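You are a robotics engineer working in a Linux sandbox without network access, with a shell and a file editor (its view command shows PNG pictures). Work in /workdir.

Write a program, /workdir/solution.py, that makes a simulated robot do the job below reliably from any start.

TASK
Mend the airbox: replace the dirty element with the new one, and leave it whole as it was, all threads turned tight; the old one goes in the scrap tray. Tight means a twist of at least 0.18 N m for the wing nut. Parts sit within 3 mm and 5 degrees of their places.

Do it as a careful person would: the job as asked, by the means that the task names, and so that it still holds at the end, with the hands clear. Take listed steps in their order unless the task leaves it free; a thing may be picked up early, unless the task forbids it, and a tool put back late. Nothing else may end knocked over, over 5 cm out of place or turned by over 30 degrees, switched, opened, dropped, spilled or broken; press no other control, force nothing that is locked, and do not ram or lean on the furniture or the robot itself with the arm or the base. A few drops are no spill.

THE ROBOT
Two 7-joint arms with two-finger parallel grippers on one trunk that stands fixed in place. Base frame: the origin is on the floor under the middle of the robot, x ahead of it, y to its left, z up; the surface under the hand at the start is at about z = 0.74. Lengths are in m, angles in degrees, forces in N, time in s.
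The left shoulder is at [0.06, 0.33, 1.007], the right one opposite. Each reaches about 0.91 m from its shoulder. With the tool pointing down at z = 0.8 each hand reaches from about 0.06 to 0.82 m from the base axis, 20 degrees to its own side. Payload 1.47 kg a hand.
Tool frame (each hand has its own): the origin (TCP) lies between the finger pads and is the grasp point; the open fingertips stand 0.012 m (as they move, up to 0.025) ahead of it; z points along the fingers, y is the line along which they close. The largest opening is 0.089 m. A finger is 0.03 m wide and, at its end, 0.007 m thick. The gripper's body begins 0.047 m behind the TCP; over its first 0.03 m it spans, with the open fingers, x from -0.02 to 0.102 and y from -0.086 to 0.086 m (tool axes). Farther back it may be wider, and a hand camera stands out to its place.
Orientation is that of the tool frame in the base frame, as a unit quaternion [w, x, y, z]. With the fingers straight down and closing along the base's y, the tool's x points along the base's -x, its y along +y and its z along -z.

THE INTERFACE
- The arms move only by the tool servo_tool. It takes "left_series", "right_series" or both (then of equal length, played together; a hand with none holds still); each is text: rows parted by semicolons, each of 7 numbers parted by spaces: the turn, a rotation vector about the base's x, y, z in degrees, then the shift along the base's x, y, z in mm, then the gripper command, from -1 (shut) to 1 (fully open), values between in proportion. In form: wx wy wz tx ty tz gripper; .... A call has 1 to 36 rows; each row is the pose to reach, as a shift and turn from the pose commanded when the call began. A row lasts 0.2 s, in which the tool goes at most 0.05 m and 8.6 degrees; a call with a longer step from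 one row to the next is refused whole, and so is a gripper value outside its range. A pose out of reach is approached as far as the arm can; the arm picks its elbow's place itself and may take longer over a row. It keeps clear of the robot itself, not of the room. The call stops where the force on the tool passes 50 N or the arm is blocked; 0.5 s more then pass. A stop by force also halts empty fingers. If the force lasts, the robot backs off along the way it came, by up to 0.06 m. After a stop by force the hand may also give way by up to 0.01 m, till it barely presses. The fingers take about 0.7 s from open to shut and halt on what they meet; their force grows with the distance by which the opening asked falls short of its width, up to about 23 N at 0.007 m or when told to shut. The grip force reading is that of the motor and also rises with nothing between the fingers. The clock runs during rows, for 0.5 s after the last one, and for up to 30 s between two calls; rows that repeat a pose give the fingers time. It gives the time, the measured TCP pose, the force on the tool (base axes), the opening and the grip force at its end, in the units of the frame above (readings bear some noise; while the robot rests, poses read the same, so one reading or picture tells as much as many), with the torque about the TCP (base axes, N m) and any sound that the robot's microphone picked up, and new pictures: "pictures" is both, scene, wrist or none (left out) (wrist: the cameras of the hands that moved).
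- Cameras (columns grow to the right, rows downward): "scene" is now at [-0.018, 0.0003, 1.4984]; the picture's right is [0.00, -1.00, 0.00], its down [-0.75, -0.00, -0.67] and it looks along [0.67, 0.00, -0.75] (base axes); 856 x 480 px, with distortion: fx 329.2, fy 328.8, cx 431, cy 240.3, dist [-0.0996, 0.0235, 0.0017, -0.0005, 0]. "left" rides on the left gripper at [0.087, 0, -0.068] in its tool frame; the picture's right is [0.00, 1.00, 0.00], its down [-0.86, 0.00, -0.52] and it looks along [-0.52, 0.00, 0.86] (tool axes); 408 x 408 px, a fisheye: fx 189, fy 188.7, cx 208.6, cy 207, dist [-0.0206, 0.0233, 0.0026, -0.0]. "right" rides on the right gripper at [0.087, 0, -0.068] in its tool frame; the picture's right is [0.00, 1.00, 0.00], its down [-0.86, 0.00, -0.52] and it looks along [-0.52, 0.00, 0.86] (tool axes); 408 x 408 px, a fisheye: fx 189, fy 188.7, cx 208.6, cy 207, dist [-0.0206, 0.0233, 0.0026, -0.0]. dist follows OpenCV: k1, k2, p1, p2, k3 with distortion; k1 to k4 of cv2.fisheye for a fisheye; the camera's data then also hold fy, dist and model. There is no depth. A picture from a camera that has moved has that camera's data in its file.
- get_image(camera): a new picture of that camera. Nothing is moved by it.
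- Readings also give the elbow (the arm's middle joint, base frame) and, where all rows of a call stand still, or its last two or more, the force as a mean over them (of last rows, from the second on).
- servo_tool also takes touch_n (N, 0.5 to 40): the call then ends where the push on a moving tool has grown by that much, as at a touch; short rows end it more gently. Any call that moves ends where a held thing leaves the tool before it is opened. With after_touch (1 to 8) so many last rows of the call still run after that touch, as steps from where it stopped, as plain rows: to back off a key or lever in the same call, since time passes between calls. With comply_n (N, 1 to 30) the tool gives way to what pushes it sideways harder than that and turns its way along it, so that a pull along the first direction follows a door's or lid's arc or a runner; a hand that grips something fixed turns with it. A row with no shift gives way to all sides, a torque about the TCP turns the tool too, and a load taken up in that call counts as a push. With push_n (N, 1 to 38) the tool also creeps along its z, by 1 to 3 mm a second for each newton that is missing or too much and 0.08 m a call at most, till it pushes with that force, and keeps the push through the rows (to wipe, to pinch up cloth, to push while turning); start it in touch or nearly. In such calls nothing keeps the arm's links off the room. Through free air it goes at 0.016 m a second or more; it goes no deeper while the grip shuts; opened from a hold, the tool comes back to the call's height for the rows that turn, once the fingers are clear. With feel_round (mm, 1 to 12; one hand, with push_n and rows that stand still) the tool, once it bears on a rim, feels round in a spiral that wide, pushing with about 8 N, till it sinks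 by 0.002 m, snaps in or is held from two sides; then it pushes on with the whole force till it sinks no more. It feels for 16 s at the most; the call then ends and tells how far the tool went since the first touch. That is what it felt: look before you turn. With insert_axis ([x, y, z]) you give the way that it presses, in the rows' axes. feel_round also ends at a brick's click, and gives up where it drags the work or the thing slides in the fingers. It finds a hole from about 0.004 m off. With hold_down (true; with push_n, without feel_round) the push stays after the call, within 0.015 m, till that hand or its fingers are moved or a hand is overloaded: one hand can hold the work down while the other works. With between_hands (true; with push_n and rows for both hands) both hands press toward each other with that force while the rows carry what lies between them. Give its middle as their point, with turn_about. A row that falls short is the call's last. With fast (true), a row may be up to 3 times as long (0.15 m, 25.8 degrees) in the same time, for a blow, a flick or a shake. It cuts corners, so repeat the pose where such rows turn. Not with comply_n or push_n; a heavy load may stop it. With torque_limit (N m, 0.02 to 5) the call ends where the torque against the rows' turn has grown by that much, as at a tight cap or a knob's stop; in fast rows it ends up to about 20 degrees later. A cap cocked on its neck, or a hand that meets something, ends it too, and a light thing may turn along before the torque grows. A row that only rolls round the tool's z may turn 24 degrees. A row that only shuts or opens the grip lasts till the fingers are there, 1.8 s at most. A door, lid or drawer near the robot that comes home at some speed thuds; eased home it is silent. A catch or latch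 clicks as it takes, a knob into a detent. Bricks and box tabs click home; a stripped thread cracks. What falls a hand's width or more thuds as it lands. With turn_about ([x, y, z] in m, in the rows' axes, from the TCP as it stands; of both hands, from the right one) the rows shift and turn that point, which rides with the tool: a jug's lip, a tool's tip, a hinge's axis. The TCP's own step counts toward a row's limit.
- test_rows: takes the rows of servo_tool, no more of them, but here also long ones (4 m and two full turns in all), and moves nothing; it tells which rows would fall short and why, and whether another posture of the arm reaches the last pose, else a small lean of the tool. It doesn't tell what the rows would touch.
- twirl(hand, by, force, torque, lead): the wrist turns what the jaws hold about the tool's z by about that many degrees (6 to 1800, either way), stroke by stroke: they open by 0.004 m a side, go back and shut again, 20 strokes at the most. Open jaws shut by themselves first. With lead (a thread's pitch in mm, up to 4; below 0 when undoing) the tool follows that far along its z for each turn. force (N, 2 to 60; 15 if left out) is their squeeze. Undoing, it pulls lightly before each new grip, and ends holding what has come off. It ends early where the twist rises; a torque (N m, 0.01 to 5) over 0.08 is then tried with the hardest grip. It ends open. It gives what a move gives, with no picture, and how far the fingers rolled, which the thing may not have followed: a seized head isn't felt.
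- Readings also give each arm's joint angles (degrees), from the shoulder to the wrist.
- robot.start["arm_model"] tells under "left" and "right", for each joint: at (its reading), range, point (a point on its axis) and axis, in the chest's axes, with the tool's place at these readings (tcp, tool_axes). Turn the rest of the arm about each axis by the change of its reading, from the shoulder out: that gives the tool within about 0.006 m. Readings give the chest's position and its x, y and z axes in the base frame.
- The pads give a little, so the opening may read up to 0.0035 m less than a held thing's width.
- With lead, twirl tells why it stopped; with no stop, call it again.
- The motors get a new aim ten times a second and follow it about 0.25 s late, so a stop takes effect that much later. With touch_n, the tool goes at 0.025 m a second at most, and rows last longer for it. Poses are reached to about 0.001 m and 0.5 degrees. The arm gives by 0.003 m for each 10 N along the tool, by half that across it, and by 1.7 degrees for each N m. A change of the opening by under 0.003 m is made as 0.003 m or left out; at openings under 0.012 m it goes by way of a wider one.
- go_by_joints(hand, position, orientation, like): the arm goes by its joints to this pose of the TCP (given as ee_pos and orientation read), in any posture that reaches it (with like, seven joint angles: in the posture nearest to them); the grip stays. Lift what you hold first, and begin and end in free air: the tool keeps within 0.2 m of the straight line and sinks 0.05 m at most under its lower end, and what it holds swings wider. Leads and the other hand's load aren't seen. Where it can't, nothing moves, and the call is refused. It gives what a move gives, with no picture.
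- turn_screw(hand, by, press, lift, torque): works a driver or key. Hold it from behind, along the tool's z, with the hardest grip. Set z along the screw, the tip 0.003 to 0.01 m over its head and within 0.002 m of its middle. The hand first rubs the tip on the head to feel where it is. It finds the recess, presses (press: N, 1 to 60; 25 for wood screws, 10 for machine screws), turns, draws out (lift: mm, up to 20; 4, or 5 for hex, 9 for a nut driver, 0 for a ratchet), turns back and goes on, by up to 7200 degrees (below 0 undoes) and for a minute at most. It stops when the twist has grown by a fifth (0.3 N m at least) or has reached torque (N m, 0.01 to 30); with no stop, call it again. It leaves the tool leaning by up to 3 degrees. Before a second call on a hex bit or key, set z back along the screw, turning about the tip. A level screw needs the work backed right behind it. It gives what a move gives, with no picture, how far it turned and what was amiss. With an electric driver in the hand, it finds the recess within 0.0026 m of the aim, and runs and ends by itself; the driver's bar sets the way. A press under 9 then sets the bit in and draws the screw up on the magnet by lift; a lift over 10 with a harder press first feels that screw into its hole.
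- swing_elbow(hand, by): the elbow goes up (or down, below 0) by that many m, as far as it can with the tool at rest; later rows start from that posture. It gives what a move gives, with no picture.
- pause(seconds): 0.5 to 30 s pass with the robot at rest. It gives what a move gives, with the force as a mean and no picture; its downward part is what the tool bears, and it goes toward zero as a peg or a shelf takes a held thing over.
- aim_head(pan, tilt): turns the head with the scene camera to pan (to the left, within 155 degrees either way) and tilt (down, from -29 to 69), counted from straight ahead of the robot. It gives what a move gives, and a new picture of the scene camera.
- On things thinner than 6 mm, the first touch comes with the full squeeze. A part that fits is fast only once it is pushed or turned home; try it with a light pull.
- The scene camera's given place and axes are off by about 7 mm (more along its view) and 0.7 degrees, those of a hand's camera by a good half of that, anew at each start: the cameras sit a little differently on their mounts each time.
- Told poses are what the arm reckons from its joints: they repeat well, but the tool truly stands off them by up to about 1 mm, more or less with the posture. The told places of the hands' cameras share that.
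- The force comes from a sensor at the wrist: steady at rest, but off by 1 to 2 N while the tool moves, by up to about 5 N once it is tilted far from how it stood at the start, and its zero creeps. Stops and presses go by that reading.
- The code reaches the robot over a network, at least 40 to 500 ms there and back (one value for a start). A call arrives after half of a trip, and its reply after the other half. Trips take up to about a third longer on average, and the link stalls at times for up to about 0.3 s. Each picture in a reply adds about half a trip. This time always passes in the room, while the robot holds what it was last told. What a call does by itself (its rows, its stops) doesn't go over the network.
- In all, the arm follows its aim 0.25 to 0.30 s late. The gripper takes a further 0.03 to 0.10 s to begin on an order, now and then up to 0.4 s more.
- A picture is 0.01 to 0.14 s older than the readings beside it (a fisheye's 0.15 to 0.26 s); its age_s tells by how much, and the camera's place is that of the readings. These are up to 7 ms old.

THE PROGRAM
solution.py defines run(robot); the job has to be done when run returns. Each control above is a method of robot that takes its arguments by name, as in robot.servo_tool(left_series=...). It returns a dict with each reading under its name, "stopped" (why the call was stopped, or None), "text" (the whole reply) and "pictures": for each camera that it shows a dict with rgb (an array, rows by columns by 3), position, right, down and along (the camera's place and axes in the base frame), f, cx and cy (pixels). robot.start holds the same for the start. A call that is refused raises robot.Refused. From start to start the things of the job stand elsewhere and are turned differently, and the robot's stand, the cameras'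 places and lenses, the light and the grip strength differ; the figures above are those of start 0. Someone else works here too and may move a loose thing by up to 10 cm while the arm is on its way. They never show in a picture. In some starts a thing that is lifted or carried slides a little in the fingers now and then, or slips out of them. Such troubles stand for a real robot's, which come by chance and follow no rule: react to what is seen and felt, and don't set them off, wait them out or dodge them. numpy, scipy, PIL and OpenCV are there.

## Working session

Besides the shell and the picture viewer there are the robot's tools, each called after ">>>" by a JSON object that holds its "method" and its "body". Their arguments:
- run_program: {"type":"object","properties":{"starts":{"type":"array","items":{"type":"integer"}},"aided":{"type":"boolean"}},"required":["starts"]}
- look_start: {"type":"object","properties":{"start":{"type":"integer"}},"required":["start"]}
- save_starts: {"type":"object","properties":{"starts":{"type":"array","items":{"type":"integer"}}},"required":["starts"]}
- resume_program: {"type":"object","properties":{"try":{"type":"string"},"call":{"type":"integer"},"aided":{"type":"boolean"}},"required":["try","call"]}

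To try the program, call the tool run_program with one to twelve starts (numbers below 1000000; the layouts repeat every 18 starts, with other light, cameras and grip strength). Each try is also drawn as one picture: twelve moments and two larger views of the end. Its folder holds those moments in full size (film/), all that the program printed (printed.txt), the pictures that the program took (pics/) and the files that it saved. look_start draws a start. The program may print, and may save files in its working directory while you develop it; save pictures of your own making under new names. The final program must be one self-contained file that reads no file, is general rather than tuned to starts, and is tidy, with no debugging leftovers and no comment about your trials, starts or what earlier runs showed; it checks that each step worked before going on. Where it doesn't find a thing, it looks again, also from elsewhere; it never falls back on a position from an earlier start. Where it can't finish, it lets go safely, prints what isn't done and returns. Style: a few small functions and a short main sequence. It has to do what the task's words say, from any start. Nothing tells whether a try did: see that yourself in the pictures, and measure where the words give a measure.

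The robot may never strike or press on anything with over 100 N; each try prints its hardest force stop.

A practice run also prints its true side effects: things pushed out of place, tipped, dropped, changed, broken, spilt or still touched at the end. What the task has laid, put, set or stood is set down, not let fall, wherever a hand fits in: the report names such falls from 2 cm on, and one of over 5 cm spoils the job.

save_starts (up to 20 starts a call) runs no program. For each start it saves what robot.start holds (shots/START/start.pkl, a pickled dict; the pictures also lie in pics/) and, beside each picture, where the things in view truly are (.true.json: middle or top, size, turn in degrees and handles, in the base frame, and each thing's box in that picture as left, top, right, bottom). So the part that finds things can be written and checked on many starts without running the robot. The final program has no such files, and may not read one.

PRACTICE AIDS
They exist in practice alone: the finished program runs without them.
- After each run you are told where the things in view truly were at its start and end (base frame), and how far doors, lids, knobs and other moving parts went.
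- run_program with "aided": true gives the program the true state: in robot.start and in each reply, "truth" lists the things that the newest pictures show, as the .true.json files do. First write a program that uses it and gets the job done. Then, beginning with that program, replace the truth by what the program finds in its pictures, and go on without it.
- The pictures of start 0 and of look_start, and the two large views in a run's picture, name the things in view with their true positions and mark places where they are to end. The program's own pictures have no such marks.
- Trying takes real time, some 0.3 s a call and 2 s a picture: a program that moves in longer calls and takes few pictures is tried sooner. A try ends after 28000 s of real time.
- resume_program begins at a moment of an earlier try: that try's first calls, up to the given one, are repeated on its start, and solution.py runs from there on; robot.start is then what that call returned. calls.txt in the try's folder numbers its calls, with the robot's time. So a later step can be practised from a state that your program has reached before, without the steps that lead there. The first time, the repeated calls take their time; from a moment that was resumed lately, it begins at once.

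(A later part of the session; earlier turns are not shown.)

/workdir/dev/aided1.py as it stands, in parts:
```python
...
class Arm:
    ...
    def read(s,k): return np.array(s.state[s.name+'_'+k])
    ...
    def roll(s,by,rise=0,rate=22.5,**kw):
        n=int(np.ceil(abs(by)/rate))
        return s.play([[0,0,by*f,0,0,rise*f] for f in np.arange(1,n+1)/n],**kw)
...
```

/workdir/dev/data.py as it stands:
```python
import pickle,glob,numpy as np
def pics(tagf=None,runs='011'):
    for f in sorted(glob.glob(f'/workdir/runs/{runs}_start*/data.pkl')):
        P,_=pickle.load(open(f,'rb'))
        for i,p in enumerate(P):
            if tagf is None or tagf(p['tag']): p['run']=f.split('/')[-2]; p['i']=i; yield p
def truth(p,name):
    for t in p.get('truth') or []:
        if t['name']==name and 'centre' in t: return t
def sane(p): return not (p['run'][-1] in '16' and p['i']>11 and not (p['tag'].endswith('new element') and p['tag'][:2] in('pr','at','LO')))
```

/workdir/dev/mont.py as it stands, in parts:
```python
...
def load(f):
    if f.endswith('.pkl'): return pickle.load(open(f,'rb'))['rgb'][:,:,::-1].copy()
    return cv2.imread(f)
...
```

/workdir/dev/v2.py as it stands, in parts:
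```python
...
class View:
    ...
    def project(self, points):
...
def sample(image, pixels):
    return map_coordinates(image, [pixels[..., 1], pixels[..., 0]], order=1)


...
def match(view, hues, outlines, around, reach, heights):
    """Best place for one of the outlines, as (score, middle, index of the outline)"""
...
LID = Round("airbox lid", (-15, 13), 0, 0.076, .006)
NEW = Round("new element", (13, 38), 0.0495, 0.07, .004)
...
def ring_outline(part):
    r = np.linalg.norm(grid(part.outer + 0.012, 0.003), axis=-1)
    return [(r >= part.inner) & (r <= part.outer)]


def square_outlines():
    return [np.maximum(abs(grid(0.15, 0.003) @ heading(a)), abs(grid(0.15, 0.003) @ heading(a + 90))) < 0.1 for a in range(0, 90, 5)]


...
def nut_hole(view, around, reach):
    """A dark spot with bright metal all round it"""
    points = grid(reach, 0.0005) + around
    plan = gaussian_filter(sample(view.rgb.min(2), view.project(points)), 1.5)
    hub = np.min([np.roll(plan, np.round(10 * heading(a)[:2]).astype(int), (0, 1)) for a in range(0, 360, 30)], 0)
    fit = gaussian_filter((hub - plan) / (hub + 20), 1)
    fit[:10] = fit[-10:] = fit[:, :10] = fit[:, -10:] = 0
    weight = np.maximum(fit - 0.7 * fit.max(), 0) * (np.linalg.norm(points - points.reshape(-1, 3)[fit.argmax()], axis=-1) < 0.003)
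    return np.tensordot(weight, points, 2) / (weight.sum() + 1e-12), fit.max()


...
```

View /workdir/dev/m.png

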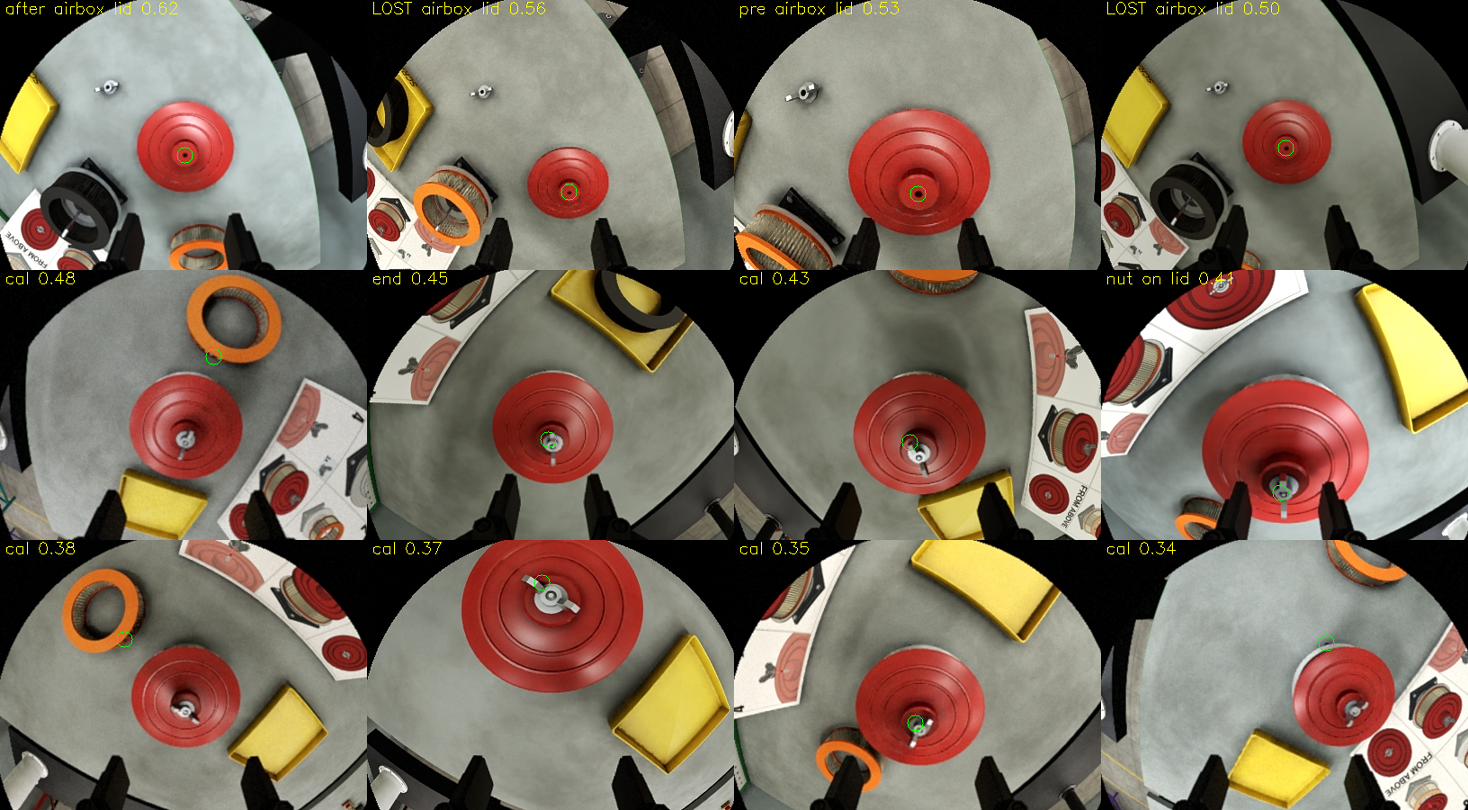

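```bash
cd /workdir; python3 - <<'E'
s=open('dev/v2.py').read()
s=s.replace("""    plan = gaussian_filter(sample(view.rgb.min(2), view.project(points)), 1.5)
    hub = np.min([np.roll(plan,""","""    plan, least = (gaussian_filter(sample(image, view.project(points)), 1.5) for image in (view.rgb.max(2), view.rgb.min(2)))
    grey = least * (least > 0.6 * plan)
    hub = np.min([np.roll(grey,""")
open('dev/v2.py','w').write(s)
E
python3 dev/test_nut.py | grep -v '^ ' | cut -c1-200 | head -9; python3 - <<'E'
import sys,time,json,glob; sys.path.insert(0,'/workdir/dev')
from data import *; from v2 import *; from mont import mont
np.set_printoptions(precision=2,suppress=True,linewidth=200)
M=pickle.load(open('/workdir/dev/mounts.pkl','rb')); rng=np.random.default_rng(0)
S=[]
for p in filter(sane,pics()):
    if p['tag']=='scene' or p['tag'].startswith('held'): continue
    v=View(p,M[p['run'],p['arm']]); t=truth(p,'wing nut')
    h,s=nut_hole(v,np.r_[p['tcp'][:2],.7505],.15)
    if t and np.linalg.norm(v.project(np.array(t['centre']))-v.project(h))<6: continue
    S.append(s)
print('false',np.round(np.percentile(S,[10,50,75,90,100]),2))
sq=square_outlines()
for p in filter(sane,pics(lambda t:'dirty' in t or t=='tray')):
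    t=truth(p,'scrap tray')
    if not t or p['run'][-1] not in '058': continue
    c=np.array(t['centre']); t0=time.time(); s,m,k=match(View(p,M[p['run'],p['arm']]),(38,68),sq,c+np.r_[rng.uniform(-.07,.07,2),0],.13,[.765])
    print(p['tag'],p['tcp'],'%.2f'%s,(m-c)[:2]*1000,k*5,'%.2f'%(time.time()-t0))
def scene(p,T):
    v=View(p); o=[]; t0=time.time()
    for name,hues,outl,z in (('airbox lid',LID.hues,ring_outline(LID),.833),('new element',NEW.hues,ring_outline(NEW),.788),('scrap tray',(38,68),sq,.765)):
        s,m,k=match(v,hues,outl,np.array([.55,0,0]),.6,[z]); c=T.get(name)
        o.append('%.2f %s'%(s,np.round((m-c)[:2]*1000) if c is not None else 'unseen'))
    return '  '.join(o)+' t %.2f'%(time.time()-t0)
for p in pics(lambda t:t=='scene'): print(p['run'],scene(p,{t['name']:np.array(t['centre']) for t in p['truth'] if 'centre' in t}))
for i in range(18):
    st=pickle.load(open(f'shots/{i}/start.pkl','rb')); T=json.load(open(glob.glob(f'shots/{i}/**/*scene*.true.json',recursive=True)[0]))
    T=T if isinstance(T,list) else T['things']
    print(i,scene(st['pictures']['scene'],{t['name']:np.array(t['centre']) for t in T if 'centre' in t}))
E
```

```text
after wing nut 6 score min 0.35 med 0.55 med [0.51 1.38 0.   0.5 ] max [1.45 2.17 0.   2.  ] t 0.13 bad pos 0 bad yaw 0
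at wing nut 6 score min 0.71 med 0.73 med [1.1  1.23 0.   3.5 ] max [1.88 2.4  0.   8.  ] t 0.11 bad pos 0 bad yaw 0
cal 80 score min 0.00 med 0.00 med [0. 0. 0. 0.] max [ 0.  0.  0. 20.] t 0.00 bad pos 0 bad yaw 2
end 6 score min 0.00 med 0.00 med [0.  0.  0.  1.5] max [0. 0. 0. 7.] t 0.00 bad pos 0 bad yaw 0
held wing nut 42 score min 0.62 med 0.74 med [ 0.44  1.32  0.   13.  ] max [ 1.39  3.01  0.   36.  ] t 0.03 bad pos 0 bad yaw 25
nut on lid 14 score min 0.00 med 0.00 med [0.  0.  0.  3.5] max [ 0.  0.  0. 11.] t 0.00 bad pos 0 bad yaw 1
other 0.20 8 score min 0.57 med 0.76 med [0.67 0.58 0.   2.  ] max [2.13 3.21 0.   3.  ] t 0.11 bad pos 0 bad yaw 0
other 0.25 30 score min 0.41 med 0.71 med [0.35 1.43 0.   1.  ] max [2.78 2.94 0.   3.  ] t 0.11 bad pos 0 bad yaw 0
other 0.30 33 score min 0.38 med 0.55 med [0.43 0.83 0.   1.  ] max [2.72 2.44 0.   3.  ] t 0.11 bad pos 0 bad yaw 0
false [0.   0.12 0.21 0.29 0.41]
pre dirty element [0.63 0.02 0.92] 0.65 [ 1.17 18.77] 0 0.04
at dirty element [0.63 0.02 0.84] 0.45 [ 1.74 58.31] 35 0.03
tray [0.63 0.02 0.93] 0.41 [-1.14 -2.21] 0 0.03
held dirty element [0.63 0.02 0.93] 0.42 [-0.07 -0.87] 0 0.03
held dirty element [ 0.65 -0.24  0.93] 0.52 [0.11 0.91] 0 0.03
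held dirty element [ 0.65 -0.24  0.81] 0.36 [-0.78  2.38] 0 0.02
after dirty element [ 0.65 -0.24  0.93] 0.66 [2.04 0.7 ] 0 0.03
pre dirty element [ 0.53 -0.13  0.92] 0.66 [ 5.15 17.59] 0 0.03
at dirty element [ 0.53 -0.13  0.83] 0.52 [71.85 -9.2 ] 80 0.03
tray [ 0.53 -0.13  0.93] 0.42 [ 1.96 -1.82] 0 0.03
held dirty element [ 0.53 -0.13  0.93] 0.42 [-0.04  1.4 ] 5 0.03
held dirty element [ 0.55 -0.39  0.93] 0.47 [2.89 2.61] 0 0.03
held dirty element [ 0.55 -0.39  0.81] 0.35 [1.15 4.71] 0 0.03
after dirty element [ 0.55 -0.39  0.93] 0.65 [3.61 1.32] 0 0.03
pre dirty element [0.63 0.07 0.93] 0.65 [ 1.98 18.06] 0 0.03
at dirty element [0.63 0.07 0.83] 0.51 [68.38 23.45] 5 0.03
tray [0.63 0.07 0.93] 0.38 [-0.09 -4.99] 0 0.03
held dirty element [0.63 0.07 0.93] 0.38 [-2.45 -5.57] 0 0.03
held dirty element [ 0.65 -0.19  0.93] 0.48 [1.02 3.53] 0 0.03
held dirty element [ 0.65 -0.19  0.81] 0.34 [-5.23 13.09] 85 0.03
after dirty element [ 0.65 -0.19  0.93] 0.61 [1.01 2.06] 0 0.03
011_start0 0.80 [19. 19.]  0.81 [20. 23.]  0.88 unseen t 0.12
011_start1 0.88 [9. 4.]  0.82 [12.  2.]  0.92 [1. 9.] t 0.14
011_start2 0.88 [11.  3.]  0.74 [13.  3.]  0.89 [9. 5.] t 0.13
011_start3 0.84 [14.  5.]  0.65 [16. 14.]  0.84 unseen t 0.12
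011_start5 0.91 [-13.   7.]  0.83 [-16.   2.]  0.94 [-12.  12.] t 0.12
011_start6 0.91 [-23.   2.]  0.82 [-20.  -1.]  0.92 unseen t 0.13
011_start7 0.90 [-12.  -2.]  0.86 [-11.  -5.]  0.94 unseen t 0.13
011_start8 0.88 [-8.  5.]  0.80 [-2.  8.]  0.91 unseen t 0.13
0 0.80 [19. 19.]  0.79 [20. 23.]  0.79 [ 8. 18.] t 0.13
1 0.90 [9. 4.]  0.54 [9. 2.]  0.91 unseen t 0.13
2 0.89 [11.  3.]  0.72 [16.  3.]  0.85 [6. 8.] t 0.13
3 0.85 [11.  5.]  0.54 [ 7. 11.]  0.84 [15. 10.] t 0.12
4 0.85 [-1.  4.]  0.78 [8. 9.]  0.88 [-15.   6.] t 0.12
5 0.92 [-13.   7.]  0.83 [-16.   2.]  0.90 [-18.  12.] t 0.13
6 0.91 [-20.   2.]  0.79 [-20.  -1.]  0.67 unseen t 0.10
7 0.90 [-12.  -2.]  0.76 [-11.  -5.]  0.91 unseen t 0.13
8 0.89 [-8.  5.]  0.76 [-2.  8.]  0.82 unseen t 0.12
9 0.90 [-1.  5.]  0.83 [-3.  2.]  0.91 unseen t 0.13
10 0.92 [-19.  -9.]  0.82 [-16. -14.]  0.93 unseen t 0.13
11 0.92 [-4.  2.]  0.67 [-8. -2.]  0.88 unseen t 0.13
12 0.93 [-1.  1.]  0.64 [-4. -2.]  0.92 [-6.  9.] t 0.13
13 0.91 [-13.  -2.]  0.85 [-12.  -4.]  0.92 [-21.   3.] t 0.13
14 0.87 [-5. 14.]  0.67 [-11.  13.]  0.86 unseen t 0.12
15 0.91 [-10.   2.]  0.82 [-6. -1.]  0.94 unseen t 0.13
16 0.85 [-10.  -3.]  0.85 [-8. -5.]  0.91 [-15.  -1.] t 0.13
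17 0.84 [14. -3.]  0.79 [15.  0.]  0.85 [12. -1.] t 0.13
```

```bash
cd /workdir; for s in 0 1 2 3 5 6 7 8; do grep -m1 'op 0.0[56].*changed by as much' runs/011_start$s/printed.txt | cut -c1-80; done; grep -h 'stopped in\|felt\|feel' runs/011_start0/printed.txt | sed 's/.*J7//' | cut -c1-200 | tail -12; python3 - <<'E'
import pickle
P,L=pickle.load(open('runs/011_start0/data.pkl','rb'))
seen=set()
for r in L:
    s=r['stopped']
    if s and s[16:70] not in seen: seen.add(s[16:70]); print(s)
print(L[-1].keys())
E
tail -32 runs/011_start0/printed.txt | cut -c1-110; tail -5 runs/011_start0/calls.txt | cut -c1-200
```

```text
52 l [0.6755 0.0509 0.8547] yaw 150 op 0.0598 F [-0.1 -0.1  0.7] Tz 0.01 elb 1.1
57 r [ 0.6247 -0.1     0.856 ] yaw -150 op 0.0601 F [0.2 0.1 0.6] Tz 0.01 elb 1.
58 l [ 5.754e-01 -2.000e-04  8.559e-01] yaw 150 op 0.06 F [-0.3 -0.2  1. ] Tz 0.
48 l [0.5748 0.1005 0.8567] yaw 150 op 0.06 F [0.2 0.  0.6] Tz 0.01 elb 1.22 J7 
53 r [ 0.5757 -0.1004  0.8556] yaw -150 op 0.06 F [-0.5  0.3  0.9] Tz -0.01 elb 
55 l [0.6753 0.0995 0.8561] yaw 150 op 0.0601 F [-0.3 -0.8  0.5] Tz 0.01 elb 1.1
58 l [0.6251 0.0494 0.8557] yaw 150 op 0.0601 F [-0.2  0.2  0.9] Tz 0.02 elb 1.1
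51 l [0.6746 0.0998 0.8559] yaw 150 op 0.0602 F [-0.2  0.   0.7] Tz 0.01 elb 1.1
 16.7  stopped in row 7 (left hand): the force on the tool changed by as much as was asked; the c 
 -41.2  HELD wing nut rel [ 1. -0. 17.] tilt 0 yaw 90 stopped in row 6 (left hand): the force on the tool changed by as much as was asked; the c 
 -47.6  HELD airbox lid rel [-2. -1. 21.] tilt 0 yaw 216 stopped in row 7 (left hand): the force on the tool changed by as much as was asked; the c 
 -129.3  HELD dirty element rel [-1. 58. 28.] tilt 0 yaw 328 stopped in row 6 (right hand): the force on the tool changed by as much as was asked; the  
 -66.0  HELD new element rel [ -0. -59.  28.] tilt 0 yaw 260 stopped in row 9 (left hand): the force on the tool changed by as much as was asked; the c 
 -74.9  HELD airbox lid rel [ 0.  0. 22.] tilt 0 yaw 216 stopped in row 16 (left hand): the force on the tool changed by as much as was asked; the  
 106.8  HELD wing nut rel [-1.  0. 17.] tilt 1 yaw 90 stopped in row 7 (left hand): the force on the tool changed by as much as was asked; the c 
 106.9  HELD wing nut rel [-1.  1. 17.] tilt 0 yaw 90 stopped in row 3 (left hand): it sank and bears again, or is held from two sides; the comm 
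 -67.3  stopped in row 8 (left hand): the torque grew by the amount asked; the commanded pose is n 
stopped in row 7 (left hand): the force on the tool changed by as much as was asked; the commanded pose now lies on the row's line, as far along as the tool got
stopped in row 6 (right hand): the force on the tool changed by as much as was asked; the commanded pose now lies on the row's line, as far along as the tool got
stopped in row 16 (left hand): the force on the tool changed by as much as was asked; the commanded pose now lies on the row's line, as far along as the tool got
stopped in row 3 (left hand): it sank and bears again, or is held from two sides; the commanded pose is now the measured one
stopped in row 8 (left hand): the torque grew by the amount asked; the commanded pose is now the measured one
dict_keys(['stopped', 'clock', 'left_ee_pos', 'left_orientation', 'left_ft_force', 'left_torque', 'left_opening', 'left_grip_force', 'left_joint angles', 'left_elbow', 'right_ee_pos', 'right_orientation', 'right_ft_force', 'right_torque', 'right_opening', 'right_grip_force', 'right_joint angles', 'right_elbow', "left joints allow a turn about the tool's z of", 'chest position', 'chest axes', 'head pan, tilt', 'truth', 'pictures'])
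425 l [0.6758 0.0508 0.8806] yaw 60 op 0.0497 F [0.3 0.  0.6] Tz 0.01 elb 1.0869 J7 -71.4   
427 l [0.6754 0.0506 0.8804] yaw 240 op 0.0497 F [ 0.2 -0.2  0.2] Tz 0.01 elb 1.1072 J7 107.3   
428 l [0.675  0.0508 0.8804] yaw 240 op 0.0381 F [-0.6  0.5  0.5] Tz 0.01 elb 1.1072 J7 107.2   
432 l [0.6749 0.0507 0.8799] yaw 60 op 0.0381 F [-3.1  1.   0.5] Tz 0.04 elb 1.0859 J7 -71.2   
433 l [0.6753 0.0508 0.88  ] yaw 60 op 0.0497 F [0.2 0.  0.4] Tz 0.01 elb 1.0859 J7 -70.9   
435 l [0.6757 0.0513 0.8798] yaw 240 op 0.0497 F [0.5 0.1 0.5] Tz 0.01 elb 1.1061 J7 107.3   
436 l [0.6751 0.0511 0.8798] yaw 240 op 0.0381 F [-0.5  0.2  0.5] Tz 0.01 elb 1.1061 J7 107.2   
438 l [0.675  0.0511 0.8793] yaw 60 op 0.0381 F [-0.3  0.   0.3] Tz -0.02 elb 1.085 J7 -70.9   
440 l [0.6751 0.0511 0.8794] yaw 60 op 0.0497 F [0.  0.  0.1] Tz 0.02 elb 1.085 J7 -70.9   
442 l [0.676  0.0513 0.8799] yaw 240 op 0.0497 F [-0.1  0.3  0.5] Tz 0.01 elb 1.1079 J7 106.9   
444 l [0.6752 0.0511 0.8801] yaw 240 op 0.0381 F [-0.2  0.1  2.8] Tz 0.02 elb 1.1089 J7 107.0   
447 l [0.6749 0.0506 0.8797] yaw 60 op 0.0381 F [-2.5  1.5  4. ] Tz 0.05 elb 1.0868 J7 -71.0   
448 l [0.6747 0.0509 0.8796] yaw 60 op 0.0497 F [0.3 0.  0.1] Tz 0.02 elb 1.087 J7 -71.2   
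450 l [0.6751 0.0511 0.8785] yaw 240 op 0.0497 F [-0.4  0.4  0.2] Tz 0.02 elb 1.1101 J7 106.9   
452 l [0.675  0.0508 0.8787] yaw 240 op 0.0381 F [-0.2  0.   0.3] Tz 0.0 elb 1.11 J7 107.0   
455 l [0.6752 0.0511 0.8783] yaw 64 op 0.0374 F [ 0.  -0.1  0.5] Tz -0.11 elb 1.0878 J7 -67.3  stopped in row 
456 l [0.6753 0.0511 0.8784] yaw 65 op 0.0497 F [0.3 0.  0.4] Tz 0.02 elb 1.0879 J7 -66.7   
458 l [0.6742 0.0502 0.9048] yaw 65 op 0.0497 F [ 0.2 -0.3  0.3] Tz 0.0 elb 1.0981 J7 -67.6   
SEE nut on lid ([0.675, 0.05, 0.861], -26.0, 0)
hand yaw 64.5209720849644
461 l [0.6755 0.0495 0.9055] yaw 154 op 0.0497 F [ 0.1 -0.3  0.2] Tz 0.01 elb 1.107 J7 20.5   
462 l [0.6754 0.0494 0.8875] yaw 154 op 0.0497 F [ 0.2 -0.3  0.3] Tz 0.02 elb 1.102 J7 21.3   
463 l [0.6758 0.0505 0.8871] yaw 154 op 0.0038 F [2.  1.4 0.4] Tz 0.13 elb 1.102 J7 21.4   
464 l [0.6758 0.0504 0.8871] yaw 151 op 0.0038 F [1.9 2.1 0.6] Tz 0.19 elb 1.101 J7 19.0   
465 l [0.6758 0.0503 0.8871] yaw 149 op 0.0046 F [-1.4  4.   1.3] Tz 0.26 elb 1.1008 J7 16.2   
466 l [0.6758 0.0503 0.8871] yaw 146 op 0.0046 F [0.7 1.9 0.6] Tz 0.41 elb 1.1001 J7 13.2   
467 l [0.6757 0.0502 0.8871] yaw 142 op 0.0046 F [-1.6  4.2  1.6] Tz 0.41 elb 1.1001 J7 10.1   
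468 l [0.6758 0.0502 0.8871] yaw 140 op 0.0046 F [-0.7  2.4  1.1] Tz 0.56 elb 1.099 J7 7.4   
469 l [0.6754 0.0495 0.8874] yaw 139 op 0.05 F [ 0.4 -0.2  0.4] Tz 0.0 elb 1.0999 J7 6.8   
470 l [0.675  0.0498 0.9301] yaw 139 op 0.05 F [ 0.3 -0.1  0.6] Tz 0.01 elb 1.0972 J7 6.2   
472 l [0.6748 0.0508 0.9368] yaw 139 op 0.05 F [ 0.  -0.1  0.3] Tz 0.01 elb 1.0999 J7 5.8   
476 l [0.3294 0.4702 1.0297] yaw 40 op 0.0889 F [ 0.3 -0.2  0.6] Tz 0.01 elb 1.0122 J7 -96.3   
277 469.1 s servo_tool
278 470.4 s servo_tool
279 470.6 s get_image
280 471.6 s servo_tool
281 475.7 s servo_tool
```

```bash
cd /workdir; python3 - <<'E'
import pickle,sys; sys.path.insert(0,'dev')
from v2 import *
import json,glob
for i in range(18):
    T={}
    for f in glob.glob(f'shots/{i}/**/*.true.json',recursive=True):
        d=json.load(open(f)); d=d if isinstance(d,list) else d['things']
        T.update({t['name']:t for t in d if 'centre' in t})
    c=np.array(T['airbox lid']['centre']); print(i,c[:2],np.round(np.array(T['new element']['centre'])-c,2)[:2],T['wing nut']['yaw'] if 'wing nut' in T else None, np.round(np.array(T['leaflet']['centre'])-c,2)[:2] if 'leaflet' in T else None)
E
```

```text
0 [0.675 0.05 ] [-0.09  0.25] -90.0 None
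1 [ 0.625 -0.1  ] [0.   0.18] -90.0 None
2 [0.575 0.   ] [0.05 0.2 ] -90.0 None
3 [0.575 0.1  ] [0.13 0.24] -90.0 [ 0.28 -0.11]
4 [0.575 0.05 ] [-0.06  0.37] -90.0 None
5 [ 0.575 -0.1  ] [-0.01  0.2 ] -90.0 None
6 [0.675 0.1  ] [-0.11  0.22] -90.0 None
7 [0.625 0.05 ] [-0.03  0.23] -90.0 None
8 [0.675 0.1  ] [0.05 0.3 ] -90.0 None
9 [0.575 0.1  ] [-0.17  0.17] -90.0 None
10 [0.575 0.   ] [-0.1   0.22] -90.0 None
11 [ 0.575 -0.05 ] [0.02 0.3 ] -90.0 None
12 [0.575 0.05 ] [0.05 0.27] -90.0 None
13 [0.575 0.05 ] [-0.04  0.22] -90.0 None
14 [0.675 0.1  ] [0.01 0.28] -90.0 None
15 [ 0.575 -0.05 ] [0.05 0.21] -90.0 None
16 [0.575 0.   ] [-0.09  0.22] -90.0 [0.24 0.1 ]
17 [0.575 0.   ] [-0.1   0.19] -90.0 None
```

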